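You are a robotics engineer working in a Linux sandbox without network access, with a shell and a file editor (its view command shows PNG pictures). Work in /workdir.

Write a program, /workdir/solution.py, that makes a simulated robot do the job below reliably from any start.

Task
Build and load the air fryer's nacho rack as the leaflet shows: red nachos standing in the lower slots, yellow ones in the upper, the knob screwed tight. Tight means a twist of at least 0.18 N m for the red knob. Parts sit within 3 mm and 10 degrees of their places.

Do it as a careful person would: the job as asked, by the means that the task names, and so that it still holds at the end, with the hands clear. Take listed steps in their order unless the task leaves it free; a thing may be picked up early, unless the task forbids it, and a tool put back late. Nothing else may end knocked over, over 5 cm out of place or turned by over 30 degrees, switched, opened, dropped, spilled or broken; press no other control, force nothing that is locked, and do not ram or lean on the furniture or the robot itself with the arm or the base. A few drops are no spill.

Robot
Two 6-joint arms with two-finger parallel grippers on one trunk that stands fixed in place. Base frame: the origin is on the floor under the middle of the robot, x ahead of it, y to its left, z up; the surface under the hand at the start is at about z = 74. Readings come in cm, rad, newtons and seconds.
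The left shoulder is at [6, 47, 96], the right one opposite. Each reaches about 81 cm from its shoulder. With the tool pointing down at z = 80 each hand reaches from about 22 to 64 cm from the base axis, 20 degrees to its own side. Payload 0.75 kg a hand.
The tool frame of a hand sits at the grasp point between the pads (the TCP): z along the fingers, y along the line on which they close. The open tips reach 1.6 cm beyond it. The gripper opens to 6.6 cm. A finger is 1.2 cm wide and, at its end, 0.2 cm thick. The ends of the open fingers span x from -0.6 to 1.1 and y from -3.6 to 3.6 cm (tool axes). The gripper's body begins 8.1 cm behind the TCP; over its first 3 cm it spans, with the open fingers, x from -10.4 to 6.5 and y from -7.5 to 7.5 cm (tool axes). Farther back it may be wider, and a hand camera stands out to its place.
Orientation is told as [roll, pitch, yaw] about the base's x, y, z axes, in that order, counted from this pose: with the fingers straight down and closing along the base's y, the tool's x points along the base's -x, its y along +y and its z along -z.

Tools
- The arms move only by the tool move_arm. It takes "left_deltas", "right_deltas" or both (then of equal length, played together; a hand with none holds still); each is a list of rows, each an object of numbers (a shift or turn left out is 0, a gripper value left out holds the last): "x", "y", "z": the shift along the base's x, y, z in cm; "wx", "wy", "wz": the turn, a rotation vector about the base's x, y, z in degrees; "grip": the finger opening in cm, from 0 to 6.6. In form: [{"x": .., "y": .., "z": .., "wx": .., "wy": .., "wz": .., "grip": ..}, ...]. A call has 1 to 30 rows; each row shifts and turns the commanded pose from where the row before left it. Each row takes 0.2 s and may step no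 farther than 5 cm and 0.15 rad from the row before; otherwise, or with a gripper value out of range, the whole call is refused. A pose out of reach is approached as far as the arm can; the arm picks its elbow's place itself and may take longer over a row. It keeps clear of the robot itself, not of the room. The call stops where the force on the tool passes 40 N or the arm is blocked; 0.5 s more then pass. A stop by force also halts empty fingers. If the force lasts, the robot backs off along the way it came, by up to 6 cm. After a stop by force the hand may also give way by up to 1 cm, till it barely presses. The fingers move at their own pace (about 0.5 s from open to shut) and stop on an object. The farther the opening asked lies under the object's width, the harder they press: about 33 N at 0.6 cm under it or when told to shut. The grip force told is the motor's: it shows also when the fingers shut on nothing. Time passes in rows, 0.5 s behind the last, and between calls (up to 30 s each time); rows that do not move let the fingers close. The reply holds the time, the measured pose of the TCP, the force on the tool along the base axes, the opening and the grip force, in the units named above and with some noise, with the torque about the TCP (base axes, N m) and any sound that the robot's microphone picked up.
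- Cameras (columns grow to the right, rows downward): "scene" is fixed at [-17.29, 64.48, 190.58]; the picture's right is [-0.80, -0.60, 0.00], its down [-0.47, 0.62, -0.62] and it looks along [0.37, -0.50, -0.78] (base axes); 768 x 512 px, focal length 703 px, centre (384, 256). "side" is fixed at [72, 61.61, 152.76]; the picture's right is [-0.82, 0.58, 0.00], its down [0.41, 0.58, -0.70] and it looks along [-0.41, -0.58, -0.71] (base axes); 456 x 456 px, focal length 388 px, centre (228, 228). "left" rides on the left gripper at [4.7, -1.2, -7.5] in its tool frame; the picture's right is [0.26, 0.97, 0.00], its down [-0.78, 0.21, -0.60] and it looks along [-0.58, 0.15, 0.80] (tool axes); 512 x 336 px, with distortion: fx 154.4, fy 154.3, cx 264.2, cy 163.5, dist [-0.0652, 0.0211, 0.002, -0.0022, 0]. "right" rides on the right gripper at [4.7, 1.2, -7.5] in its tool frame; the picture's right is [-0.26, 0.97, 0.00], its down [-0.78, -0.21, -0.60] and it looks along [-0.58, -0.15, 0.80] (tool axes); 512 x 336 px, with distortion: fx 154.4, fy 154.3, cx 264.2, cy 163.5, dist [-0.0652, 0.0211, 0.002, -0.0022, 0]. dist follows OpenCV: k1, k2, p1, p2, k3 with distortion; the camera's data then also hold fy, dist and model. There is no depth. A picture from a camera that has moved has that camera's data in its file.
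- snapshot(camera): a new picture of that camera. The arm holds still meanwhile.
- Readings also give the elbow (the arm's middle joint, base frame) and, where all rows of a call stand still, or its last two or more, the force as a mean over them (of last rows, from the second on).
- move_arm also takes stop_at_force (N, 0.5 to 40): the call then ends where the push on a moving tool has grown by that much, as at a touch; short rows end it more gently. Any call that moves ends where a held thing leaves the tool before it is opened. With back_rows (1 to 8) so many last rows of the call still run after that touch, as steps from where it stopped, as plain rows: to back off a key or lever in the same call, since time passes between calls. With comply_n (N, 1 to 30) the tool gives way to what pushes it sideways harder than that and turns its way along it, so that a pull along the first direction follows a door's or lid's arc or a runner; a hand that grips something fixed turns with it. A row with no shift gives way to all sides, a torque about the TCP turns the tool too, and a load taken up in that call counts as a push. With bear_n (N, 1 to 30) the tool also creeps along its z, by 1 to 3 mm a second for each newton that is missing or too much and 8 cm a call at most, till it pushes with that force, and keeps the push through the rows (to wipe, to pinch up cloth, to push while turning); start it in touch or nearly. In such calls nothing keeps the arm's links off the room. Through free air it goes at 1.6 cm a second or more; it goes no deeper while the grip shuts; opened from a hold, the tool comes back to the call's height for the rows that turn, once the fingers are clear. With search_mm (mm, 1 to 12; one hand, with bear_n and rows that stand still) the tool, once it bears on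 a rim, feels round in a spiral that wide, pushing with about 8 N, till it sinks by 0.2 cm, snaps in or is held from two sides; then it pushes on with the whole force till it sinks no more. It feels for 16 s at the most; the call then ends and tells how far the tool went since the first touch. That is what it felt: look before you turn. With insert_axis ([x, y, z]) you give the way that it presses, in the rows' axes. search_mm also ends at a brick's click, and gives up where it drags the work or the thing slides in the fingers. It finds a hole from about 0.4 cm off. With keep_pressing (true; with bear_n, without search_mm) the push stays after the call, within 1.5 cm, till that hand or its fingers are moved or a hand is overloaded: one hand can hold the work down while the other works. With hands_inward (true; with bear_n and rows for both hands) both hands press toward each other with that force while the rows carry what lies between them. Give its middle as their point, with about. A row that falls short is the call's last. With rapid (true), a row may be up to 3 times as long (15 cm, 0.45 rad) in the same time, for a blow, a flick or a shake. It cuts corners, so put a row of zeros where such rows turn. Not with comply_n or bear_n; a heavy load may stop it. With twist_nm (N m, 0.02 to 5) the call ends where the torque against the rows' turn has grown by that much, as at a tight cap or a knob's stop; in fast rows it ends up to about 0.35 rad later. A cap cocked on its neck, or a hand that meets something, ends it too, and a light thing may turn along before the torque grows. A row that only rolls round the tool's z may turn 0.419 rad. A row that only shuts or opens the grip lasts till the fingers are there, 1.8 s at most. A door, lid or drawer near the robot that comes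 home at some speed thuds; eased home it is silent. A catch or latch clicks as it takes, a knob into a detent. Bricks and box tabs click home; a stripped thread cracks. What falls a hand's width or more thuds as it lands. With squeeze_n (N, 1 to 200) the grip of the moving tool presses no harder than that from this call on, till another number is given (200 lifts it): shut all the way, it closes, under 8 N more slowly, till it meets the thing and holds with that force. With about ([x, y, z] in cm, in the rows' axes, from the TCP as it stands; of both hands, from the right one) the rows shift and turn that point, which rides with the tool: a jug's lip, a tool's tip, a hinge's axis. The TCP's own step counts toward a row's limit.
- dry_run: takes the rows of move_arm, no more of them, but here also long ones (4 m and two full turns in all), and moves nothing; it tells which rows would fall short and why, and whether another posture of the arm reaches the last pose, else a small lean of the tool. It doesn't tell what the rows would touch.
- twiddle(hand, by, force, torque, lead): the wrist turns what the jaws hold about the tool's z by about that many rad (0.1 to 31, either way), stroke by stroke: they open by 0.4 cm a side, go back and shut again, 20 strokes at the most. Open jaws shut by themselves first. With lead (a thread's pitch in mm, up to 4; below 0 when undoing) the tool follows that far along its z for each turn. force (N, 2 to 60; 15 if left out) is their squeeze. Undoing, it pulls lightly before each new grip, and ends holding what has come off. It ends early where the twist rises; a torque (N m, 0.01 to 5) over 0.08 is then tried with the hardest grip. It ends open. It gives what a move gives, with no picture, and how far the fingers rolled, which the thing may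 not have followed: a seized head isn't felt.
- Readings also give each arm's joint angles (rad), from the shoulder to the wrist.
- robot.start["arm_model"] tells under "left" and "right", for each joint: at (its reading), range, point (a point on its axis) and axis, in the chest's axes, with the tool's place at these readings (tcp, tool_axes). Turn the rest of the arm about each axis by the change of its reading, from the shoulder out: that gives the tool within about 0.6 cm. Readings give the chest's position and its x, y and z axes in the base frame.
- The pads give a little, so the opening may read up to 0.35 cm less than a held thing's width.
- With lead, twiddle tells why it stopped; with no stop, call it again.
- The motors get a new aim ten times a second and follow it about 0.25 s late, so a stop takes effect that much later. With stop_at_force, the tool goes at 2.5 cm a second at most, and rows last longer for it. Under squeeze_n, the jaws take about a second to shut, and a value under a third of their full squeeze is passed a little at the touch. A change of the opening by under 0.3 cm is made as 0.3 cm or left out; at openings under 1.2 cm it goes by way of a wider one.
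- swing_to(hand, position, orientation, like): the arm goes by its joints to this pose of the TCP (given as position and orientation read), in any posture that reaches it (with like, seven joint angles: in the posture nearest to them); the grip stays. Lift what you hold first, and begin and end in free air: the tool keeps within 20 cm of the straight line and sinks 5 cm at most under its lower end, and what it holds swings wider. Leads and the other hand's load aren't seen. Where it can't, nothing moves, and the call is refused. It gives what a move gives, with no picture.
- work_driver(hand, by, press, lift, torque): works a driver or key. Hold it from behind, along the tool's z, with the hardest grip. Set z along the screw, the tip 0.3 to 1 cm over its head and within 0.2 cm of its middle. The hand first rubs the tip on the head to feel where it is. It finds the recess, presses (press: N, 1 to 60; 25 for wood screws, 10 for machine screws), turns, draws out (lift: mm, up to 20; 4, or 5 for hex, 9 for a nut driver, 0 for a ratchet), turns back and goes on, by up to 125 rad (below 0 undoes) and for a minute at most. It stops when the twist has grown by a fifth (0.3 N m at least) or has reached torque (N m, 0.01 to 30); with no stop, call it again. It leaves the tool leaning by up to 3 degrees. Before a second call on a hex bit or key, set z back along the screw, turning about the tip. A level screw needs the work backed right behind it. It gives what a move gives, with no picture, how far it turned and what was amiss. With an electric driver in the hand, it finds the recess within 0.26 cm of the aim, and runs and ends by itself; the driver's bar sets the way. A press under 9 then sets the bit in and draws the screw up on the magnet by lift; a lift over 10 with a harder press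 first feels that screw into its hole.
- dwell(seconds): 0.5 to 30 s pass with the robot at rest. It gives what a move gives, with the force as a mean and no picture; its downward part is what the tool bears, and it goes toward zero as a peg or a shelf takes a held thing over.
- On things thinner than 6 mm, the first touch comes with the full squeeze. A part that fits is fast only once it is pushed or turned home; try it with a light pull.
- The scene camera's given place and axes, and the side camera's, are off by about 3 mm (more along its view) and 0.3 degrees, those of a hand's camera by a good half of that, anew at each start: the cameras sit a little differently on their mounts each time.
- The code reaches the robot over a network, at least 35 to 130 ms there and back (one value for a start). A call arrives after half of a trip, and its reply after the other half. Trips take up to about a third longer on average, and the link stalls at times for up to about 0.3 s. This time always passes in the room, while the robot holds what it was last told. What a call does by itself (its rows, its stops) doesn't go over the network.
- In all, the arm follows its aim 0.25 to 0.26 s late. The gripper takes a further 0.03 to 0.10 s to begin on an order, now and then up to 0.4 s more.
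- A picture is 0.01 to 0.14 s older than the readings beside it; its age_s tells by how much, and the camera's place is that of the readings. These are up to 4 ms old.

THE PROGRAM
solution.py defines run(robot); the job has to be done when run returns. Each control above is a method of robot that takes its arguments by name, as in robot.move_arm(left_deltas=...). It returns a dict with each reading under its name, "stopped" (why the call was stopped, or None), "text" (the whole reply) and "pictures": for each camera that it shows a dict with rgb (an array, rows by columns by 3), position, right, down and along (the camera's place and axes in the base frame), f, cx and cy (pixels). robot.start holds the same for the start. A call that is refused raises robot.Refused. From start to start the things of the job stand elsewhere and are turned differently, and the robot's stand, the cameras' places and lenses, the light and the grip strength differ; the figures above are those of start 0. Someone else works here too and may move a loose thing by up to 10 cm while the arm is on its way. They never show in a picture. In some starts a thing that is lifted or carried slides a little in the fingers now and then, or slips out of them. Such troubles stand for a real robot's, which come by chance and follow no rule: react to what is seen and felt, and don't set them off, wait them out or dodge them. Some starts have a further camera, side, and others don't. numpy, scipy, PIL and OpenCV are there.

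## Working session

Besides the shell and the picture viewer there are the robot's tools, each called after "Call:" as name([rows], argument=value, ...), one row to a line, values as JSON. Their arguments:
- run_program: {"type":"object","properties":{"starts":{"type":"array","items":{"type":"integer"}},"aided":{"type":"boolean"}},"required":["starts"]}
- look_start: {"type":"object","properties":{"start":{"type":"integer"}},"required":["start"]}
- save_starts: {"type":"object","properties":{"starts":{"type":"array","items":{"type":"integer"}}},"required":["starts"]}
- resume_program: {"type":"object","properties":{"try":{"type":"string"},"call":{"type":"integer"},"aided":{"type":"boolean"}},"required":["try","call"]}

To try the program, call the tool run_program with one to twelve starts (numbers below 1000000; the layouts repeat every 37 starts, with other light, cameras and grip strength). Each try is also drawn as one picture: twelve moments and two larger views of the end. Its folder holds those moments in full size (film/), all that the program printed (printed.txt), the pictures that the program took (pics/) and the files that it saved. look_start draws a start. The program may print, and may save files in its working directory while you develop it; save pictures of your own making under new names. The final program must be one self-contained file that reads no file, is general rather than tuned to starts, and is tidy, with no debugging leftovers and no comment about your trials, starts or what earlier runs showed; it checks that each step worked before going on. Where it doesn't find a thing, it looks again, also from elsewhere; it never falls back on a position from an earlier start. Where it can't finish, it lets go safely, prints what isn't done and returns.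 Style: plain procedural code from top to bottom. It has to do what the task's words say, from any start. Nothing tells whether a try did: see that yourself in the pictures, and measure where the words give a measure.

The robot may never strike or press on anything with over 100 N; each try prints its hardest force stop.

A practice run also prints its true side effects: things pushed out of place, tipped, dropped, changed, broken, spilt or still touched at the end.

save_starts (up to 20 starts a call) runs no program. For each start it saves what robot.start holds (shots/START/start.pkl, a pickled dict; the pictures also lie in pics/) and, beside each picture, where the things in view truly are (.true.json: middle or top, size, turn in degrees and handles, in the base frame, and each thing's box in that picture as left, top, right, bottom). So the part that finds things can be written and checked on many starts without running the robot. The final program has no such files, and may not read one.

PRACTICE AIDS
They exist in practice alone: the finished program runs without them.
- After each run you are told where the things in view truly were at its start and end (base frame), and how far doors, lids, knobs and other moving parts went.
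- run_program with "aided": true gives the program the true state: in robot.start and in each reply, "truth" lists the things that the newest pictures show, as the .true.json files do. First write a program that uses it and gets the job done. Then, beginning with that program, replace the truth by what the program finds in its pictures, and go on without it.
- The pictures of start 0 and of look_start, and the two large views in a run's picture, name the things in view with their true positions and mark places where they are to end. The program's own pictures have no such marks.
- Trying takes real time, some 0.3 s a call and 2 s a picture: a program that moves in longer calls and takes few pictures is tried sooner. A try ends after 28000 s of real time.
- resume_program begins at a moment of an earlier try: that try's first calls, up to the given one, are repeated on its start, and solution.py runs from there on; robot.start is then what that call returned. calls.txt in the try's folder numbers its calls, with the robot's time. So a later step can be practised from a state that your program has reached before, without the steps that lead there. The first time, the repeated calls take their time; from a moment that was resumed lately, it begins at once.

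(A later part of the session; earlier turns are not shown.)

```bash
cd /workdir && cat src/a_arm.py src/b_see.py src/c_cal.py
```

```text
from contextlib import suppress
from itertools import product
from types import SimpleNamespace

import cv2
import numpy as np
from scipy.ndimage import gaussian_filter, map_coordinates
from scipy.optimize import least_squares
from scipy.spatial.transform import Rotation

# Lengths are in cm, angles in rad, poses are 4 x 4 matrices in the base frame.
DEG = np.pi / 180
UPPER_ARM, FOREARM, HAND = 30.585, 30.0, 19.98
REACH = 58.0
WIDE = 6.6
GENTLE, FIRM = 3, 200
DOWN = np.diag([-1.0, 1.0, -1.0, 1.0])

job = SimpleNamespace()


class Unfinished(Exception):
    """The job cannot go on."""


class Dropped(Unfinished):
    """A held thing has left the fingers."""


def need(condition, message):
    if not condition:
        raise Unfinished(message)


# ---------------------------------------------------------------- geometry

def shift(x=0.0, y=0.0, z=0.0):
    pose = np.eye(4)
    pose[:3, 3] = x, y, z
    return pose


def turn(x=0.0, y=0.0, z=0.0):
    pose = np.eye(4)
    pose[:3, :3] = cv2.Rodrigues(np.array([x, y, z], float))[0]
    return pose


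def placed(x, y, z, yaw=0.0):
    return shift(x, y, z) @ turn(z=yaw)


def nudge(six):
    return shift(*six[:3]) @ turn(*six[3:])


def turn_of(pose):
    return Rotation.from_matrix(pose[:3, :3]).as_rotvec()


def gap(a, b):
    """Shift and turn from pose a to pose b, along the base's axes."""
    return np.r_[b[:3, 3] - a[:3, 3], turn_of(b @ inv(a))]


def inv(pose):
    return np.linalg.inv(pose)


def apply(pose, points):
    return np.asarray(points, float) @ pose[:3, :3].T + pose[:3, 3]


def yaw_of(pose):
    return np.arctan2(-pose[0, 1], pose[1, 1])


def wrap(angle, period=2 * np.pi):
    return (angle + period / 2) % period - period / 2


def apart(a, b):
    return np.hypot(a[0] - b[0], a[1] - b[1])


def bearing(a, b):
    return np.arctan2(b[1] - a[1], b[0] - a[0])


def heading(angle):
    return np.array([np.cos(angle), np.sin(angle), 0.0])


def tool_at(point, yaw, lean=0.0):
    """Fingers down at the point, the camera looking along yaw, the tips leaning that way."""
    return placed(*point, yaw) @ turn(y=-lean) @ DOWN


# ---------------------------------------------------------------- the arms

def forward(arm, q):
    return (shift(*arm.shoulder) @ turn(z=q[0]) @ turn(y=q[1]) @ shift(z=UPPER_ARM) @ turn(y=q[2])
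            @ shift(z=FOREARM) @ turn(z=q[3]) @ turn(y=q[4]) @ turn(z=q[5]) @ shift(z=HAND))


def wrist(arm, pose):
    return pose[:3, 3] - HAND * pose[:3, 2] - arm.shoulder


def inverse(arm, pose):
    w = wrist(arm, pose)
    waist = np.arctan2(w[1], w[0])
    elbow = np.arccos(np.clip((w @ w - UPPER_ARM ** 2 - FOREARM ** 2) / (2 * UPPER_ARM * FOREARM), -1, 0.96))
    lift = np.arctan2(np.hypot(w[0], w[1]), w[2]) - np.arctan2(FOREARM * np.sin(elbow),
                                                              UPPER_ARM + FOREARM * np.cos(elbow))
    m = (turn(z=waist) @ turn(y=lift + elbow)).T[:3, :3] @ pose[:3, :3]
    return np.array([waist, lift, elbow, np.arctan2(m[1, 2], m[0, 2]), np.arccos(m[2, 2]),
                     np.arctan2(m[2, 1], -m[2, 0])])


def reaches(arm, pose, reach=REACH):
    return np.linalg.norm(wrist(arm, pose)) <= reach


def read_pose(arm, reply):
    pose = shift(*reply[arm.side + "_position"])
    pose[:3, :3] = Rotation.from_euler("xyz", reply[arm.side + "_orientation"]).as_matrix()
    return pose @ DOWN


def take(reply):
    for arm in job.arms:
        arm.q = inverse(arm, read_pose(arm, reply))
        arm.opening = reply[arm.side + "_opening"]
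        arm.force = np.array(reply[arm.side + "_contact_force"], float)
        arm.twist = -np.dot(reply[arm.side + "_wrist_torque"], where(arm)[:3, 2])
    return reply


def where(arm):
    """The true pose of the tool: the readings, corrected by the calibration."""
    return forward(arm, arm.q + arm.offsets)


def aim(arm, q, play):
    """The command that holds the joints at q; each joint trails it by its band of friction."""
    stretch = UPPER_ARM * np.sin(q[1]) + FOREARM * np.sin(q[1] + q[2])
    band = np.array([2.3, 4.5 + 0.31 * stretch, 6.0, 3.2, 3.6, 2.2])
    sag = np.array([0, -0.31 * stretch, 0, 0, 0, 0])
    return forward(arm, q + (play * band + sag) / 1000)


def order(arm, rows, **options):
    """Play rows with one arm. Returns why it stopped, if it did; its command is then where it stands."""
    reply = take(job.robot.move_arm(**{arm.side + "_deltas": rows}, **options))
    if reply["stopped"]:
        print('STOPPED', DEV.n, reply['stopped'][:70]) #DEV
        arm.play, arm.command = np.zeros(6), turn(*turn_of(read_pose(arm, reply)))
    return reply["stopped"]


def send(arm, steps, **options):
    """Shift and turn the commanded pose, one step in each row. Returns why the arm stopped, if it did."""
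    for first in range(0, len(steps), 30):
        rows = []
        for step in steps[first:first + 30]:
            rows.append(dict(zip(("x", "y", "z", "wx", "wy", "wz"), np.r_[step[:3], step[3:] / DEG].tolist())))
            arm.command = turn(*step[3:]) @ arm.command
        stopped = order(arm, rows, **options)
        if arm.holding and (arm.opening < 0.4 * arm.holding or "left the tool" in (stopped or "")):
            print('DROPPED', DEV.n, arm.holding, where(arm)[:3, 3]) #DEV
            arm.holding = 0.0
            raise Dropped("a part slipped out of the fingers")
        if stopped:
            return stopped
    return None


def drive(arm, poses, rest=0, **options):
    """Lead the tool through true poses, one for each row. Returns why it stopped, if it did."""
    q, play, rows = arm.q, arm.play, []
    for pose in poses:
        goal = inverse(arm, pose) - arm.offsets
        after = np.clip(play + (goal - q) / 0.0008, -1, 1)
        if goal[4] < 0.25 or abs(goal[3]) > 1.9 or abs(goal[5]) > 3.0 or goal[2] < 0.33: print('POSTURE', DEV.n, goal / DEG) #DEV
        step = gap(aim(arm, q, play), aim(arm, goal, after))
        parts = int(max(np.linalg.norm(step[:3]) / 4.9, np.linalg.norm(step[3:]) / 0.145)) + 1
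        rows += [step / parts] * parts
        q, play = goal, after
    rows += [np.zeros(6)] * rest
    before = arm.q, arm.play #DEV
    arm.play = play
    stopped = send(arm, rows, **options)
    if not stopped: DEV.drives.append((DEV.n, arm.side, *before, q, play, arm.q, len(poses), rest)) #DEV
    return stopped


def roll(arm, angle, count, rest=0, **options):
    """Turn the hand about its own axis in so many rows, with all other joints at rest."""
    return send(arm, [np.r_[0, 0, 0, arm.command[:3, 2] * angle / count]] * count + [np.zeros(6)] * rest, **options)


def bear(arm, level):
    """Press down from the shoulder alone. At level 1 the arm is about to sink; each level more adds some 4 N."""
    before, arm.play = arm.play, np.r_[arm.play[0], level, arm.play[2:]]
    send(arm, [gap(aim(arm, arm.q, before), aim(arm, arm.q, arm.play))])


def line(arm, start, end, speed):
    """Poses along a straight line, easing in and out; the wrist neither flips nor rolls through its stop."""
    ends = []
    for pose in (start, end):
        facing = bearing(arm.shoulder, pose[:3, 3])
        yaw = facing + wrap(yaw_of(pose) - facing)
        ends.append(np.r_[pose[:3, 3], yaw, turn_of(turn(z=-yaw) @ pose @ DOWN)])
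    change = ends[1] - ends[0]
    length = max(np.linalg.norm(change[:3]), 22 * np.linalg.norm(change[3:]))
    count = int(length / (0.2 * speed) * 1.3) + 1
    t = np.arange(1, count + 1) / count
    poses = []
    for v in ends[0] + np.outer(t - 0.1 * np.sin(2 * np.pi * t), change):
        for share in np.linspace(1, 0, 21):
            pose = placed(*v[:4]) @ turn(*share * v[4:]) @ DOWN
            q = inverse(arm, pose)
            if q[4] > 0.28 and abs(q[3]) < 1.95:
                break
        poses.append(pose)
    return poses


def glide(arm, *stops, speed=16.0, **options):
    poses = [where(arm)]
    for stop in stops:
        poses += line(arm, poses[-1], stop, speed)
    return drive(arm, poses[1:], **options)


def without_reversing(arm, pose):
    """The pose nearest to the given one that needs no raising of the shoulder, whose friction would spoil the aim."""
    goal, shoulder = inverse(arm, pose), arm.q[1] + arm.offsets[1]
    if goal[1] >= shoulder:
        return pose
    others = least_squares(lambda x: gap(pose, forward(arm, np.insert(x, 1, shoulder))) * (1, 1, 1, 6, 6, 6),
                           np.delete(goal, 1)).x
    return forward(arm, np.insert(others, 1, shoulder))


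def lower(arm, pose, step=0.4, force=np.inf):
    """Go straight down to the pose in short, corrected steps. Returns how far above it something held the tool.

    The tool counts as held once its steps fall short by 0.6 cm in all, or at once if it also feels that force.
    """
    held, left, spare = 0.0, where(arm)[2, 3] - pose[2, 3], 2
    for _ in range(50):
        aside = apart(where(arm)[:3, 3], pose[:3, 3])
        spare -= left < 0.08
        if held > 0.6 or (held > 0 and arm.force[2] > force) or (left < 0.08 and (aside < 0.1 or spare < 0)):
            break
        ask = min(step if aside < 0.08 + 0.1 * left else 0.2, left)
        if drive(arm, [without_reversing(arm, shift(z=left - max(ask, 0)) @ pose)]):
            break
        gone = left - (where(arm)[2, 3] - pose[2, 3])
        left -= gone
        held = held + ask - gone if gone < 0.4 * ask else 0.0
        if VERBOSE: print('  lower', DEV.n, round(ask, 2), err(arm, pose), arm.force, arm.opening) #DEV
    return where(arm)[2, 3] - pose[2, 3]


def ease(arm):
    """Take back the part of the command that only presses on what lies under the tool."""
    for _ in range(3):
        if arm.force[2] > 8:
            send(arm, [np.r_[0, 0, (arm.force[2] - 5) / 10, 0, 0, 0]])


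def wiggle(arm, radius, twist):
    """Stir the fingers' ends round from the wrist, turning them to and fro, so that a held part finds its way in."""
    start, t = where(arm), np.arange(1, 25) / 24
    size = np.sin(np.pi * t) * radius / HAND
    return drive(arm, [shift(*start[:3, 3]) @ turn(z=twist * np.sin(2 * np.pi * u)) @ shift(*-start[:3, 3]) @ start
                       @ shift(z=-HAND) @ turn(a * np.cos(8 * np.pi * u), a * np.sin(8 * np.pi * u)) @ shift(z=HAND)
                       for u, a in zip(t, size)])


def open_to(arm, opening):
    arm.holding = 0.0
    if abs(arm.opening - opening) > 0.15:
        order(arm, [{"grip": float(opening)}])


def squeeze(arm, force, opening=0.0):
    order(arm, [{"grip": opening}], squeeze_n=force)


def shut_on(arm, width, force=FIRM):
    """Shut the fingers, slowly at first so that nothing is jolted. Returns whether they hold a thing of that width."""
    for level in sorted({GENTLE, force}):
        squeeze(arm, level)
    arm.holding = arm.opening if max(width - 0.45, 0.05) < arm.opening < width + 0.3 else 0.0
    return arm.holding > 0


def new_arm(side, start):
    shoulder = np.add(start["chest position"], start["arm_model"][side]["point"][1])
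    arm = SimpleNamespace(side=side, shoulder=shoulder, offsets=np.zeros(6), play=np.zeros(6), holding=0.0,
                          command=DOWN, tint=table_tint(start["pictures"][side]))
    arm.mount = inv(read_pose(arm, start)) @ camera_pose(start["pictures"][side])
    arm.lens = arm.mount
    return arm


# ---------------------------------------------------------------- pictures

UNSEEN, BLUE, WOOD, RED, DARK, GREY = range(6)
CELL = 0.4
TABLE_COLOUR = np.array([128.0, 147.0, 168.0])
FINGER = np.array([(x, y, z) for x, z, thick in ((0.75, 1.7, 0.4), (-0.7, 1.7, 0.4), (1.1, -0.5, 1.2), (1.7, -3.0, 3.4),
                                                  (2.2, -6.0, 3.6), (-2.2, -6.5, 3.6)) for y in (-0.03, thick)])


def camera_pose(picture):
    pose = shift(*picture["position"])
    pose[:3, :3] = Rotation.from_matrix(np.array([picture[k] for k in ("right", "down", "along")]).T).as_matrix()
    return pose


def project(view, points):
    local = apply(inv(view.pose), points)
    depth = np.maximum(local[..., 2], 0.05)
    x, y = np.clip(local[..., 0] / depth, -3, 3), np.clip(local[..., 1] / depth, -3, 3)
    k1, k2, p1, p2, k3 = view.dist
    r = x * x + y * y
    g = 1 + r * (k1 + r * (k2 + r * k3))
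    x, y = x * g + 2 * p1 * x * y + p2 * (r + 2 * x * x), y * g + p1 * (r + 2 * y * y) + 2 * p2 * x * y
    return np.stack([x, y], -1) * view.focal + view.centre


def outline(view, body, spacing=2.5):
    """Points round the silhouette of a convex body, and the silhouette's direction at each."""
    local = apply(inv(view.pose), body)
    flat = local[:, :2] / np.maximum(local[:, 2:], 0.05)
    corners = body[cv2.convexHull(flat.astype(np.float32), returnPoints=False).ravel()]
    sides = np.roll(corners, -1, 0) - corners
    pixels = project(view, corners)
    run = np.r_[0, np.cumsum(np.linalg.norm(np.roll(pixels, -1, 0) - pixels, axis=1) + 1e-9)]
    count = int(np.clip(run[-1] / spacing, 20, 240))
    at = np.interp((np.arange(count) + 0.5) / count * run[-1], run, np.arange(len(run)))
    k = at.astype(int)
    return corners[k] + sides[k] * (at - k)[:, None], sides[k] / np.linalg.norm(sides[k], axis=1)[:, None]


def cover(view, body):
    """The pixels that a convex body hides."""
    mask = np.zeros(view.rgb.shape[:2], np.uint8)
    cv2.fillPoly(mask, [np.rint(project(view, outline(view, body)[0])).astype(np.int32)], 1)
    return mask > 0


def grow(mask, cells):
    size = 2 * cells + 1
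    return cv2.dilate(mask.astype(np.uint8), cv2.getStructuringElement(cv2.MORPH_ELLIPSE, (size, size))) > 0


def table_tint(picture):
    """The gains that give the table, the bluest large thing in the picture, its usual colour."""
    rgb = cv2.GaussianBlur(np.asarray(picture["rgb"], np.float32), (0, 0), 2).reshape(-1, 3)
    rgb = rgb[rgb[:, 1] > 85]
    blueness = np.log(rgb[:, 2] + 1) - np.log(rgb[:, 0] + 1)
    return TABLE_COLOUR / np.median(rgb[blueness > np.percentile(blueness, 96) - 0.1], 0)


def make_view(arm, picture):
    """A picture of a hand's camera, with balanced colours and the camera's true pose."""
    rgb = np.asarray(picture["rgb"])
    view = SimpleNamespace(rgb=(rgb * arm.tint).astype(np.float32), dist=picture.get("dist", np.zeros(5)),
                           focal=np.array([picture["f"], picture.get("fy", picture["f"])]),
                           centre=np.array([picture["cx"], picture["cy"]]) - 0.5,
                           q=inverse(arm, camera_pose(picture) @ inv(arm.mount)))
    view.tool = forward(arm, view.q + arm.offsets)
    view.pose = view.tool @ arm.lens
    fingers = [cover(view, apply(view.tool, (FINGER + (0, arm.opening / 2, 0)) * (1, side, 1))) for side in (-1, 1)]
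    view.clear = ~grow(fingers[0] | fingers[1], 2)
    return view


def look(arm):
    return make_view(arm, job.robot.snapshot(camera=arm.side)["pictures"][arm.side])


def labels(view):
    """The kind of colour of each pixel."""
    r, g, b = np.moveaxis(cv2.GaussianBlur(view.rgb, (0, 0), 0.7), 2, 0)
    warm = r - b > 12 + 0.2 * r
    return np.select([~view.clear, warm & (r > 1.75 * g), warm, g < 80, b - r > 8 + 0.09 * g, g < 95],
                     [UNSEEN, RED, WOOD, DARK, BLUE, DARK], GREY).astype(np.uint8)


def sample(view, image, points):
    """The image's values at points of the room; NaN where the camera does not see them."""
    pixels = project(view, points).astype(np.float32)
    values = cv2.remap(np.where(view.clear, image, np.nan).astype(np.float32), pixels[..., 0], pixels[..., 1],
                       cv2.INTER_LINEAR, borderValue=np.nan)
    return np.where(apply(inv(view.pose), points)[..., 2] > 0.5, values, np.nan)


def grid(middle, half, cell, z):
    steps = np.arange(-round(half / cell), round(half / cell) + 1) * cell
    return np.stack(np.broadcast_arrays(middle[0] + steps[:, None], middle[1] + steps, z), -1)


def find_edges(view, image, bodies, width):
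    """Where the image rises most steeply on the way out of each body, near its silhouette."""
    points, along = map(np.concatenate, zip(*[outline(view, body) for body in bodies]))
    pixels = project(view, points)
    normals = (project(view, points + 0.01 * along) - pixels)[:, ::-1] * (1, -1)
    normals /= np.linalg.norm(normals, axis=1)[:, None] + 1e-12
    steps = np.arange(-width - 1.5, width + 1.51, 0.25)
    probes = pixels[:, None] + normals[:, None] * steps[:, None]
    profile = map_coordinates(image, [probes[..., 1], probes[..., 0]], order=1, cval=np.nan)
    seen = np.isfinite(profile).all(1)
    rise = np.nan_to_num(profile[:, 8:] - profile[:, :-8])
    steps = steps[4:-4]
    k = 2 + (rise * np.exp(-0.3 * (steps / width) ** 2))[:, 2:-2].argmax(1)
    before, peak, after = (rise[np.arange(len(k)), k + d] for d in (-2, 0, 2))
    found = seen & (peak > 7) & (peak >= np.maximum(before, after))
    offset = steps[k] + 0.25 * (before - after) / np.minimum(before - 2 * peak + after, -1e-6)
    return points[found], (pixels + normals * offset[:, None])[found], normals[found], seen.sum()


def fit(views, paint, bodies, pose, spread, widths=(6, 3, 2, 1.5)):
    """Fit a thing's pose to its edges in the views.

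    paint(view) gives an image that is lower inside the bodies than outside, NaN where it must not
    be used. spread says how far the pose may be off, along and about the thing's own axes.
    Returns the pose, the share of the visible outline that lies on edges, and how many points do.
    """
    images = [np.where(view.clear, gaussian_filter(paint(view), 0.6), np.nan) for view in views]
    spread, change = np.array(spread, float), np.zeros(6)
    for width in widths:
        now = pose @ nudge(change * spread)
        edges = [find_edges(view, image, [apply(now, body) for body in bodies], width)
                 for view, image in zip(views, images)]

        def misses(x):
            moved = pose @ nudge(x * spread) @ inv(now)
            return np.concatenate([((project(view, apply(moved, points)) - pixels) * normals).sum(1)
                                   for view, (points, pixels, normals, _) in zip(views, edges)])

        for _ in range(5):
            miss = misses(change)
            slope = np.array([misses(change + 1e-4 * e) - miss for e in np.eye(6)]).T / 1e-4
            weight = 1 / (1 + (miss / (0.25 * width)) ** 2) / (0.5 * width) ** 2
            change -= np.linalg.solve(slope.T * weight @ slope + np.eye(6), slope.T @ (weight * miss) + change)
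    good = int((abs(misses(change)) < 0.7).sum())
    return pose @ nudge(change * spread), good / max(sum(edge[3] for edge in edges), 1), good


def ring(radius, z, count=40, x=0.0, y=0.0):
    angles = np.arange(count) * 2 * np.pi / count
    return np.c_[x + radius * np.cos(angles), y + radius * np.sin(angles), np.full(count, z)]


def top_view(views, middle, half, z):
    """Colour kinds on a level plane, each cell taken from the camera most nearly above it."""
    points = grid(middle, half, CELL, z)
    kinds, nearest = np.zeros(points.shape[:2], np.uint8), np.full(points.shape[:2], np.inf)
    for view in views:
        pixels = project(view, points).astype(np.float32)
        seen = cv2.remap(labels(view), pixels[..., 0], pixels[..., 1], cv2.INTER_NEAREST)
        distance = apart(points.T, view.pose[:3, 3]).T
        better = (seen != UNSEEN) & (distance < nearest) & (apply(inv(view.pose), points)[..., 2] > 0.5)
        kinds[better], nearest[better] = seen[better], distance[better]
    return points, kinds


def stand_out(kinds, wanted, outside):
    """For each cell, how well a shape there has the wanted colours and bare table round it.

    outside holds the distance from the shape's rim for the cells round its middle, below 0 within it.
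    """
    means = []
    for part, mask in ((outside < 0, np.isin(kinds, wanted)), ((outside > 0.3) & (outside < 2), kinds > BLUE)):
        kernel = (part / part.sum()).astype(np.float32)
        share, total = (cv2.filter2D(m.astype(np.float32), -1, kernel, borderType=cv2.BORDER_CONSTANT)
                        for m in (kinds != UNSEEN, mask))
        means.append(np.where(share > 0.35, total / np.maximum(share, 0.35), np.nan))
    return np.nan_to_num(means[0] - 0.7 * means[1])


def find_discs(views, colours, radius, z, near, within):
    """The places near a point where a disc of those colours stands out from the table, best first."""
    points, kinds = top_view(views, near, within + radius + 2, z)
    score = stand_out(kinds, colours, np.hypot(*grid((0, 0), radius + 2, CELL, 0).T[:2]) - radius)
    score *= apart(points.T, near).T <= within
    found = []
    while score.max() > 0.33 and len(found) < 30:
        found.append(points[np.unravel_index(score.argmax(), score.shape)])
        score *= apart(points.T, found[-1]).T > radius + 2
    return found


# ---------------------------------------------------------------- the racks

PLATE = 0.27
HOLE_PLACES = [(r * np.cos(a), r * np.sin(a), size) for r, size in ((6.8, 0.733), (4.8, 0.575))
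               for a in (22.5 + 45 * np.arange(8)) * DEG]
HOLES = [ring(size, PLATE, 16, x, y) for x, y, size in HOLE_PLACES]


def rack_paint(view):
    return view.rgb[..., 0]


def match_holes(view, pose, within, degrees=22.5):
    """The shift and turn in its plane that best lay a rack's holes on dark spots."""
    cell = 0.15
    points = grid((0, 0), within + 7.5, cell, PLATE)
    image = sample(view, np.log(rack_paint(view) + 20), apply(pose, points))
    seen = np.isfinite(image)

    def blur(size):
        return gaussian_filter(np.nan_to_num(image), size / cell) / (gaussian_filter(seen * 1.0, size / cell) + 1e-6)

    spots = gaussian_filter(np.clip(blur(0.75) - blur(0.3), -0.1, 0.1) * seen, 0.2 / cell)
    middle, span = len(points) // 2, int(within / cell)
    best = (-np.inf, pose)
    for yaw in np.arange(-degrees, degrees, 1.5) * DEG:
        cells = middle + np.rint(apply(turn(z=yaw), HOLE_PLACES)[:, :2] / cell).astype(int)
        score = sum(spots[i - span:i + span + 1, j - span:j + span + 1] for i, j in cells)
        i, j = np.unravel_index(score.argmax(), score.shape)
        if score[i, j] > best[0]:
            best = score[i, j], pose @ placed((i - span) * cell, (j - span) * cell, 0, yaw)
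    return best[1]


def see_rack_freely(view, near):
    """A rack on the table as a camera of unknown tilt sees it, or None."""
    for middle in find_discs([view], [GREY], 8.4, job.table + 0.5, near, 13)[:2]:
        guess = match_holes(view, shift(middle[0], middle[1], job.table), 1.2)
        for yaw in (0, 22.5 * DEG):
            pose, share, count = fit([view], rack_paint, HOLES, guess @ turn(z=yaw), (1, 1, 1, 0.08, 0.08, 0.05),
                                     (4, 3, 2, 1.5))
            if share > 0.55 and count > 50:
                return pose
    return None


def solve_calibration(arm, sights):
    """Fit the joints' offsets and the camera's seat so that all views show the rack in one place."""
    last = forward(arm, sights[-1][0] + arm.offsets) @ arm.lens @ sights[-1][1]
    doubt = np.r_[0.012, 0.015, 0.015, 0.06, 0.06, 0.06, [0.15] * 3, [0.004] * 3, 5, 5, 0.1, 1]

    def rack(x):
        return placed(last[0, 3] + x[12], last[1, 3] + x[13], job.table + x[14], yaw_of(last) + x[15])

    def errors(x):
        rows = np.array([gap(rack(x), forward(arm, q + x[:6]) @ arm.mount @ nudge(x[6:12]) @ seen)
                         for q, seen in sights])
        rows[:, 5] = wrap(rows[:, 5], 45 * DEG)
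        return rows / (0.04, 0.04, 0.05, 0.004, 0.004, 0.002)

    x = doubt * least_squares(lambda u: np.r_[errors(u * doubt).ravel(), u], np.r_[arm.offsets, [0] * 10] / doubt,
                              loss="soft_l1", f_scale=2).x
    arm.offsets, arm.lens = x[:6], arm.mount @ nudge(x[6:12])
    return rack(x), abs(errors(x)).max()


def vantage(arm, target, distance, yaw=None, lean=0.0):
    """A pose within reach from which the camera sees the target, clear of the fingers."""
    facing = bearing(arm.shoulder, target)
    yaw = facing if yaw is None else yaw
    back = shift(0.22 * distance - 4.7, 0, 7.5 - distance)
    while abs(wrap(yaw - facing)) < 40 * DEG and lean < 45 * DEG and not reaches(arm, tool_at(target, yaw, lean) @ back):
        lean += 2 * DEG
    pose = tool_at(target, yaw, lean) @ back
    while not reaches(arm, pose):
        pose = shift(*-0.5 * heading(facing)) @ pose
    return pose


CALIBRATION_VIEWS = ((0, 0, 24), (45, 0, 20), (85, 28, 19), (95, 0, 16), (15, 0, 15), (-40, 0, 18), (-85, 28, 19),
                     (-95, 0, 21), (-10, 0, 19))


def calibrate(arm, rack):
    """Look at a rack from many sides, to learn where the hand truly is. Returns the rack's pose."""
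    sights = []
    for k in range(3 * len(CALIBRATION_VIEWS)):
        yaw, lean, distance = CALIBRATION_VIEWS[k % len(CALIBRATION_VIEWS)]
        middle = rack[:3, 3]
        travel(arm, vantage(arm, middle, distance, bearing(arm.shoulder, middle) + yaw * DEG, lean * DEG), 6.0, rest=1)
        view = look(arm)
        seen = see_rack_freely(view, middle)
        if seen is None:
            continue
        sights.append((view.q, inv(view.pose) @ seen))
        rack, worst = solve_calibration(arm, sights)
        if worst > 2.5: print('cal', k, six(seen), worst) #DEV
        while worst > 6 and len(sights) > 1:
            sights.pop(0)
            rack, worst = solve_calibration(arm, sights)
        if len(sights) == len(CALIBRATION_VIEWS):
            return rack
    return None
```

```bash
cd /workdir && cat src/d_find.py src/dev.py
```

```text
# ---------------------------------------------------------------- the things of the job

def tube(radius, low, high, count=40):
    return np.r_[ring(radius, low, count), ring(radius, high, count)]


def box(length, width, low, high):
    return np.array([(a * length / 2, b * width / 2, z) for a in (-1, 1) for b in (-1, 1) for z in (low, high)])


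def dark_paint(view):
    return view.rgb[..., 2]


def black_paint(view):
    return 2 * view.rgb[..., 2] - view.rgb[..., 0]


def steel_paint(view):
    return -view.rgb[..., 0]


def wood_paint(view):
    return view.rgb[..., 2] - view.rgb[..., 0]


def red_paint(view):
    return 2 * view.rgb[..., 1] - view.rgb[..., 0] - view.rgb[..., 2]


def yellow_paint(view):
    return -red_paint(view)


PAINTS = {"black": black_paint, "red": red_paint, "yellow": yellow_paint, "dark": dark_paint, "wood": wood_paint, "grey": rack_paint}
BOSS, SHOULDER, TIP = 1.1, 8.55, 10.1
POST_TIP = tube(0.3, SHOULDER, TIP, 16)
NACHO = np.array([(x + 0.35 * np.cos(a), y, z + 0.35 * np.sin(a)) for x, z in ((-2.23, 0.35), (2.23, 0.35), (0, 4.15))
                  for a in np.arange(12) * np.pi / 6 for y in (-0.15, 0.15)])
NACHO_BACK = np.array([(side * 2.0 * t, 0, 4.25 - 3.6 * t) for side in (-1, 1) for t in np.linspace(0, 0.6, 6)])

# Each thing's origin is under its middle. z: the height at which its colour is sought; pinch and width: where
# and how thick it is gripped; lean and reach: how far the tool may lean and the arm stretch with it; tilt: how
# far a nacho can tip over in its slots; opening: how wide the fingers may be between them.
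THINGS = {
    "pan": dict(colours=[DARK], radius=8.9, height=1.6, z=1.0, pinch=8.0, width=0.95, lean=56, reach=56.3, paint="dark",
                bodies=[np.r_[ring(8.76, 0, 60), ring(8.9, 1.53, 60)]], spin=1e-4),
    "rack": dict(colours=[GREY], radius=8.45, height=2.1, z=0.5, pinch=1.62, width=2.4, lean=34, reach=57.5, paint="grey",
                 bodies=HOLES, spin=0.3, tilt=9 * DEG, opening=3.0,
                 slots=[turn(z=45 * k * DEG) @ shift(5.3, 0, PLATE) for k in range(8)]),
    "riser": dict(colours=[DARK, GREY], radius=1.35, height=3.57, z=2.2, pinch=1.8, width=2.66, lean=50, reach=REACH,
                  paint="black", bodies=[tube(1.33, 0, 3.57, 24)], spin=1e-4),
    "knob": dict(colours=[RED], radius=1.35, height=3.06, z=2.5, pinch=1.8, width=2.65, lean=48, reach=REACH, paint="red",
                 bodies=[apply(turn(z=22.5 * DEG), tube(1.4, 1.75, 3.06, 8))], spin=0.3),
    "stand": dict(radius=8.0, z=1.2, paint="wood", bodies=[box(25.0, 7.17, 0, 1.17)], spin=0.1, tilt=4 * DEG, opening=2.4,
                  slots=[placed((k - 3.5) * 3.1, 0, 1.2, np.pi / 2) for k in range(8)]),
}


def new_thing(name):
    return SimpleNamespace(name=name, pose=None, foot=0.0, load=[None] * 8, trouble=[0] * 8,
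                           square=None, home=None, **THINGS[name])


def refit(thing, view, pose, spread=None):
    """A thing's pose near the given one, and how well the picture bears it out, from 0 to 1."""
    if spread is None:
        spread = (1, 1, 0.15, 0.02, 0.02, thing.spin) if thing.foot else (1, 1, 0.05, 0.002, 0.002, thing.spin)
    widths = {"rack": (4, 3, 2, 1.5), "stand": (10, 6, 3, 2, 1.5)}.get(thing.name, (6, 3, 2, 1.5))
    pose, share, count = fit([view], PAINTS[thing.paint], thing.bodies, pose, spread, widths)
    if VERBOSE: print('  refit', thing.name, six(pose), round(share, 2), count) #DEV
    unhidden = 1 - 0.04 * sum(map(bool, thing.load)) if thing.name == "rack" else 1
    return pose, share / unhidden * min(1, count / (8 * thing.radius))


def guess_stand(views, near, within):
    """The rough pose of a nacho stand, its long axis pointing away from the robot, in a list."""
    points, kinds = top_view(views, near, within + 15, job.table + 1.5)
    reds = cv2.blur((kinds == RED).astype(np.float32), (25, 25)) > 0.004
    cells, best = grid((0, 0), 15, CELL, 0), (0.45, [])
    for yaw in np.arange(-88, 90, 4) * DEG:
        local = abs(apply(turn(z=-yaw), cells))
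        score = stand_out(kinds, [WOOD, RED], np.maximum(local[..., 0] - 12.5, local[..., 1] - 3.7))
        score *= (apart(points.T, near).T <= within) * (0.7 + 0.3 * reds)
        if score.max() > best[0]:
            best = score.max(), [placed(*points[np.unravel_index(score.argmax(), score.shape)][:2], job.table, yaw)]
    return best[1]


def guesses(thing, view, near, within):
    """Rough poses that a thing may have, within some distance of a place."""
    found, foot = [], job.table + thing.foot
    large = [other for other in job.loose if thing.name == "riser" and other.radius > 2]
    places = [middle for middle in find_discs([view], thing.colours, thing.radius, foot + thing.z, near, within)
              if between_stands(middle) and all(apart(middle, other.pose[:3, 3]) > 8.5 for other in large)]
    for middle in places[:6]:
        guess = shift(middle[0], middle[1], foot)
        if thing.name == "rack":
            guess = match_holes(view, guess, 1.2)
        if thing.name in ("rack", "knob"):
            found += [guess, guess @ turn(z=22.5 * DEG)]
        else:
            found += [shift(*k * heading(bearing(view.pose[:3, 3], middle))) @ guess for k in (0, -0.9, 0.9)]
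    return found


def seek(thing, views, near, within):
    """The pose of a thing that stands within some distance of a place, or None."""
    rough = guess_stand(views, near, within) if thing.name == "stand" else None
    best = 0.25 if rough else 0.55, None
    for view in views:
        for guess in guesses(thing, view, near, within) if rough is None else rough:
            pose, merit = refit(thing, view, guess)
            if thing.radius < 2:
                rim = outline(view, apply(pose, thing.bodies[0]))[0]
                merit *= np.isfinite(sample(view, view.clear, rim[None])).mean() ** 0.5
            merit -= 0.004 * apart(pose[:3, 3], view.pose[:3, 3])
            if merit > best[0]:
                best = merit, pose
    return best[1]


def note(thing, pose):
    """Keep a thing's pose. A rack on the post keeps the order of its slots, and tells where the pan is."""
    if thing is job.pan:
        pose = placed(*pose[:3, 3], yaw_of(thing.pose))
    if thing is job.tier:
        pose = pose @ turn(z=45 * DEG * round((yaw_of(thing.pose) - yaw_of(pose)) / (45 * DEG)))
        note(job.pan, shift(z=-thing.foot) @ pose)
    thing.pose = pose


def see_again(thing, view):
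    """Refine a thing's pose from a picture. Returns whether it is still about where it was."""
    pose, merit = refit(thing, view, thing.pose)
    if merit < 0.45 and thing.name == "rack":
        pose, merit = refit(thing, view, match_holes(view, thing.pose, 0.9, 9))
    if merit >= 0.45:
        note(thing, pose)
    return merit >= 0.45


def see_post(view):
    """Refine the pan's place from the bright tip of its post."""
    pose, share, count = fit([view], steel_paint, [POST_TIP], job.pan.pose, (0.3, 0.3, 0.02, 1e-4, 1e-4, 1e-4),
                             (5, 3, 2, 1.5))
    if VERBOSE: print('  post', six(pose), share, count) #DEV
    if share > 0.45 and count > 8 and apart(pose[:3, 3], job.pan.pose[:3, 3]) < 0.3:
        note(job.pan, pose)


def square_up(view, rack):
    """Turn a rack's pose by an eighth if need be, so that its axes lie as the square hole in its hub."""
    hole = box(0.95, 0.95, 2.09, 2.1)
    fits = [fit([view], rack_paint, [hole], rack.pose @ turn(z=yaw), (0.05, 0.05, 0.02, 1e-4, 1e-4, 1e-4), (2, 1.5))[1]
            for yaw in (0, 45 * DEG)]
    if VERBOSE: print('  square', fits) #DEV
    if fits[1] > fits[0]:
        rack.pose = rack.pose @ turn(z=45 * DEG)


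def between_stands(point):
    return all(arm.stand.pose is None or side_of(arm) * apply(inv(arm.stand.pose), point)[1] < -3.5 for arm in job.arms)


def nacho_colour(views, pose, tilt):
    """'red' or 'yellow' for a nacho that stands at the pose, upright or tipped over by tilt, else None."""
    value = 0.0
    for angle in (0, -tilt, tilt):
        values = [sample(view, red_paint(view), apply(pose @ turn(x=angle), NACHO_BACK)[None]) for view in views]
        if np.isfinite(values).sum() > 3:
            value = max(value, np.nanmedian(values), key=abs)
    if VERBOSE: print('  chroma', round(value)) #DEV
    return "red" if value < -20 else "yellow" if value > 12 else None


def floor_plan(views, near):
    """For each cell of the table: how far it is from the table's edge, and from things that are no parts of the job."""
    points, kinds = top_view(views, near, 70, job.table)
    blue = cv2.morphologyEx((kinds == BLUE).astype(np.uint8), cv2.MORPH_OPEN, np.ones((3, 3)))
    _, parts, stats, _ = cv2.connectedComponentsWithStats(blue)
    large = np.isin(parts, 1 + np.flatnonzero(stats[1:, cv2.CC_STAT_AREA] > 0.1 * stats[1:, cv2.CC_STAT_AREA].max()))
    table = np.zeros_like(blue)
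    cv2.fillConvexPoly(table, cv2.convexHull(cv2.findNonZero(large.astype(np.uint8))), 1)
    taken = (table > 0) & (blue == 0)
    for x, y, radius, top in obstacles():
        taken &= apart(points.T, (x, y)).T > radius + 2.5
    taken = cv2.morphologyEx(taken.astype(np.uint8), cv2.MORPH_OPEN, np.ones((7, 7)))
    edge, room, depth = (CELL * cv2.distanceTransform(m, cv2.DIST_L2, cv2.DIST_MASK_PRECISE)
                         for m in (table, 1 - taken, taken))
    return SimpleNamespace(points=points, edge=edge, room=room - depth)


def obstacles(without=()):
    """The things of the job as upright cylinders: x, y, radius and the height of the top."""
    found = []
    for thing in job.loose + [arm.stand for arm in job.arms]:
        if any(thing is other for other in without):
            continue
        if thing.name == "stand":
            found += [(*(thing.pose @ slot)[:2, 3], 3.8, job.table + 5.7) for slot in thing.slots]
        else:
            found.append((*thing.pose[:2, 3], thing.radius, job.table + thing.height))
    return found


# ---------------------------------------------------------------- looking round

def side_of(arm):
    return np.sign(arm.shoulder[1])


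def park(arm):
    """Raise the hand and take it back to its own side."""
    home = tool_at(arm.shoulder + 30 * heading(-10 * DEG * side_of(arm)) + (0, 0, job.table + 24 - arm.shoulder[2]), 0)
    if apart(where(arm)[:3, 3], home[:3, 3]) > 3:
        travel(arm, home)


def travel(arm, pose, clear=None, **options):
    """Go up, across at a safe height over the table, and down to the pose. The other arm makes way first."""
    if job.busy is not arm:
        other, job.busy = job.busy, None
        if other is not None:
            park(other)
        job.busy = arm
    if clear is None:
        clear = job.top + (6.5 if arm.holding else 4.0)
    stops = []
    for end in (where(arm), pose):
        high = shift(z=max(job.table + clear - end[2, 3], 0)) @ end
        while not reaches(arm, high) and high[2, 3] > end[2, 3] + 0.1:
            high = shift(*-0.3 * heading(bearing(arm.shoulder, high[:3, 3]))) @ high
        stops.append(high)
    return glide(arm, *stops, pose, **options)


def look_over(arm, middle, aside=0.0):
    """Pictures from high up that together show the table round a point."""
    views = []
    for ahead in (-15, 2, 19):
        travel(arm, vantage(arm, np.r_[middle[0] + ahead, middle[1] + aside, job.table], 36, 0.0))
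        views.append(look(arm))
    return views


def locate(arm, thing):
    """Look for a thing where it was last seen, then farther round. Returns the pictures."""
    thing = job.tier if thing is job.pan and job.tier else thing
    last = thing.pose[:3, 3]
    for distance, within in ((22, 12), (32, 16), (None, 45)):
        if distance is None:
            views = look_over(arm, last, 8 * side_of(arm))
        else:
            travel(arm, vantage(arm, last + (0, 0, thing.z), distance), rest=1)
            views = [look(arm)]
            if thing.radius > 2 and see_again(thing, views[0]):
                return views
        pose = seek(thing, views, last, within)
        if pose is not None:
            note(thing, pose)
            return views
    raise Unfinished("the %s was not found" % thing.name)


def agree_on_pan(middle):
    """Turn each arm's frame about its shoulder till both arms see the pan in the same place."""
    seen = [seek(job.pan, arm.views, middle, 40) for arm in job.arms]
    if any(pose is None for pose in seen):
        return
    levers = [np.cross((0, 0, 1), pose[:3, 3] - arm.shoulder)[:2] for arm, pose in zip(job.arms, seen)]
    angles = np.linalg.solve(np.c_[levers[0], -levers[1]], seen[1][:2, 3] - seen[0][:2, 3])
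    print('agree', angles * 1000) #DEV
    if abs(angles).max() < 0.04:
        for arm, angle in zip(job.arms, angles):
            swing = shift(*arm.shoulder) @ turn(z=angle) @ shift(*-arm.shoulder)
            arm.offsets[0] += angle
            for thing in arm.views + [arm.rack]:
                thing.pose = swing @ thing.pose


def survey():
    """Calibrate both arms on their racks, find all the things and map the table."""
    for arm in job.arms:
        home = arm.shoulder + 45 * heading(-33 * DEG * side_of(arm))
        seen = [make_view(arm, job.robot.start["pictures"][arm.side])]
        for aside in (0, -10, 10, None):
            places = find_discs(seen, [GREY], 8.4, job.table + 0.5, home, 24)
            arm.rack.pose = calibrate(arm, shift(*places[0])) if places else None
            if arm.rack.pose is not None or aside is None:
                break
            seen = look_over(arm, home, aside)
        need(arm.rack.pose is not None, "the %s rack was not found" % arm.side)
        arm.views = look_over(arm, arm.rack.pose[:3, 3])
    middle = (job.arms[0].rack.pose[:3, 3] + job.arms[1].rack.pose[:3, 3]) / 2
    agree_on_pan(middle)
    for aside in (-12, 12, None):
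        views = job.arms[0].views + job.arms[1].views
        for arm in job.arms:
            if arm.stand.pose is None:
                arm.stand.pose = seek(arm.stand, arm.views, arm.rack.pose[:3, 3] + (5, 18 * side_of(arm), 0), 22)
        for part in job.loose:
            if part.pose is None and (part is job.pan or job.pan.pose is not None):
                part.pose = seek(part, views, middle, 45)
        missing = [thing.name for thing in job.loose + [arm.stand for arm in job.arms] if thing.pose is None]
        if not missing or aside is None:
            break
        for arm in job.arms:
            arm.views = look_over(arm, arm.rack.pose[:3, 3] + (4, 0, 0), aside * side_of(arm))
    need(not missing, "not found: " + ", ".join(missing))
    job.floor = floor_plan(views, middle)
    for arm in job.arms: arm.views = None #DEV


def begin(robot):
    job.robot, job.table, job.busy, job.tier, job.top = robot, 74.0, None, None, TIP
    job.arms = [new_arm(side, robot.start) for side in ("left", "right")]
    job.pan, job.riser, job.knob = job.loose = [new_thing(name) for name in ("pan", "riser", "knob")]
    for arm in job.arms:
        arm.rack, arm.stand = new_thing("rack"), new_thing("stand")
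        job.loose.append(arm.rack)
    take(robot.start)


# ---- development wrapper (never part of the final program)
import pickle, base64, zlib, time
np.set_printoptions(precision=2, suppress=True, linewidth=160)
VERBOSE = False
DEV = SimpleNamespace(drives=[], n=0, log=[], moves=[], marks={}, last=None, truth=None)
class Spy:
    def __init__(s, robot): s._r = robot; s.Refused = robot.Refused; s.start = robot.start
    def __getattr__(s, name):
        f = getattr(s._r, name)
        def call(**kw):
            out = f(**kw); DEV.n += 1
            if name == 'snapshot':
                DEV.truth = out.get('truth')
                import sys
                fr = sys._getframe(1); tag = []
                while fr and len(tag) < 4: tag.append(fr.f_code.co_name); fr = fr.f_back
                arm = [a for a in job.arms if a.side == kw['camera']]
                DEV.log.append(dict(n=DEV.n, cam=kw['camera'], pic=dict(out['pictures'][kw['camera']]), truth=out.get('truth'), tag='<'.join(tag[1:]),
                                    job=freeze(('robot', 'floor'))))
            else:
                DEV.last = out
                import sys
                fr = sys._getframe(1); tag = []
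                while fr and len(tag) < 7: tag.append(fr.f_code.co_name); fr = fr.f_back
                o = {k: v for k, v in out.items() if k not in ('pictures', 'truth')}; o['tag'] = '<'.join(tag)
                T = out.get('truth'); T = T['things'] if isinstance(T, dict) else T
                o['T'] = [(t['name'], t['centre'], t['yaw'], t['tilt']) for t in T or []]
                DEV.moves.append((DEV.n, name, kw, o))
            return out
        return call
def freeze(skip):
    keep = [getattr(a, 'views', None) for a in job.arms]
    for a in job.arms: a.views = None
    out = pickle.dumps({k: v for k, v in vars(job).items() if k not in skip})
    for a, v in zip(job.arms, keep): a.views = v
    return out
def mark(name):
    f = job.floor; small = SimpleNamespace(points=f.points[0, 0], edge=(f.edge * 4).clip(0, 100).astype(np.int8), room=(f.room * 4).clip(-100, 100).astype(np.int8), n=len(f.points))
    DEV.marks[name] = (DEV.n, base64.b64encode(zlib.compress(pickle.dumps((freeze(('robot', 'floor')), small)))).decode())
    print('MARK', name, DEV.n, 't', DEV.last and DEV.last['clock'])
def restore(robot, n, blob):
    state, f = pickle.loads(zlib.decompress(base64.b64decode(blob))); vars(job).update(pickle.loads(state)); job.robot = robot; DEV.n = n
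    half = (f.n - 1) / 2 * CELL; job.floor = SimpleNamespace(points=grid(f.points + half, half, CELL, job.table), edge=f.edge / 4, room=f.room / 4)
def dump():
    open("out.txt", "w").write("\n".join(OUT) + "\n")
    pickle.dump(DEV.log, open('log.pkl', 'wb')); pickle.dump(DEV.moves, open('mov.pkl', 'wb')); pickle.dump(DEV.marks, open('marks.pkl', 'wb'))
    pickle.dump(DEV.drives, open('drives.pkl', 'wb'))
    if hasattr(DEV, 'extra'): pickle.dump(DEV.extra, open('extra.pkl', 'wb'))
def err(arm, pose):
    e = gap(pose, where(arm)); return np.r_[e[:3] * 10, e[3:] / DEG].round(1)
def six(p): return np.r_[p[:3, 3], turn_of(turn(z=-yaw_of(p)) @ p)[:2] / DEG, yaw_of(p) / DEG]
import builtins
OUT = []
def print(*a):
    line = " ".join(str(x) for x in a); OUT.append(line)
    if line.startswith(("UNFIN", "DROP", "STOP", "!")): builtins.print(line[:160])
def run(robot):
    try: experiment(Spy(robot))
    except Unfinished as e: print("UNFINISHED", e)
    finally: dump()
def truth(name):
    T = DEV.truth['things'] if isinstance(DEV.truth, dict) else DEV.truth
    return [t for t in T or [] if name in t['name']]
def brief(reply): return ' | '.join(l for l in reply['text'].split('\n') if not l.startswith(('left', 'right', 'chest', 'clock', 'stops so')))
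def true_radii():
    R = truth('rack'); N = truth('nacho')
    if not R: return ''
    top = max(R, key=lambda t: t['centre'][2]) if job.tier.foot > 5 else min(R, key=lambda t: apart(t['centre'], job.tier.pose[:3, 3]))
    out = [None] * 8
    for t in N:
        if apart(t['centre'], top['centre']) < 9 and 0 < t['centre'][2] - top['centre'][2] < 3:
            out[int(round((bearing(top['centre'], t['centre']) - yaw_of(job.tier.pose)) / (45 * DEG))) % 8] = round(float(apart(t['centre'], top['centre'])) - 5.3, 2)
    return out
```

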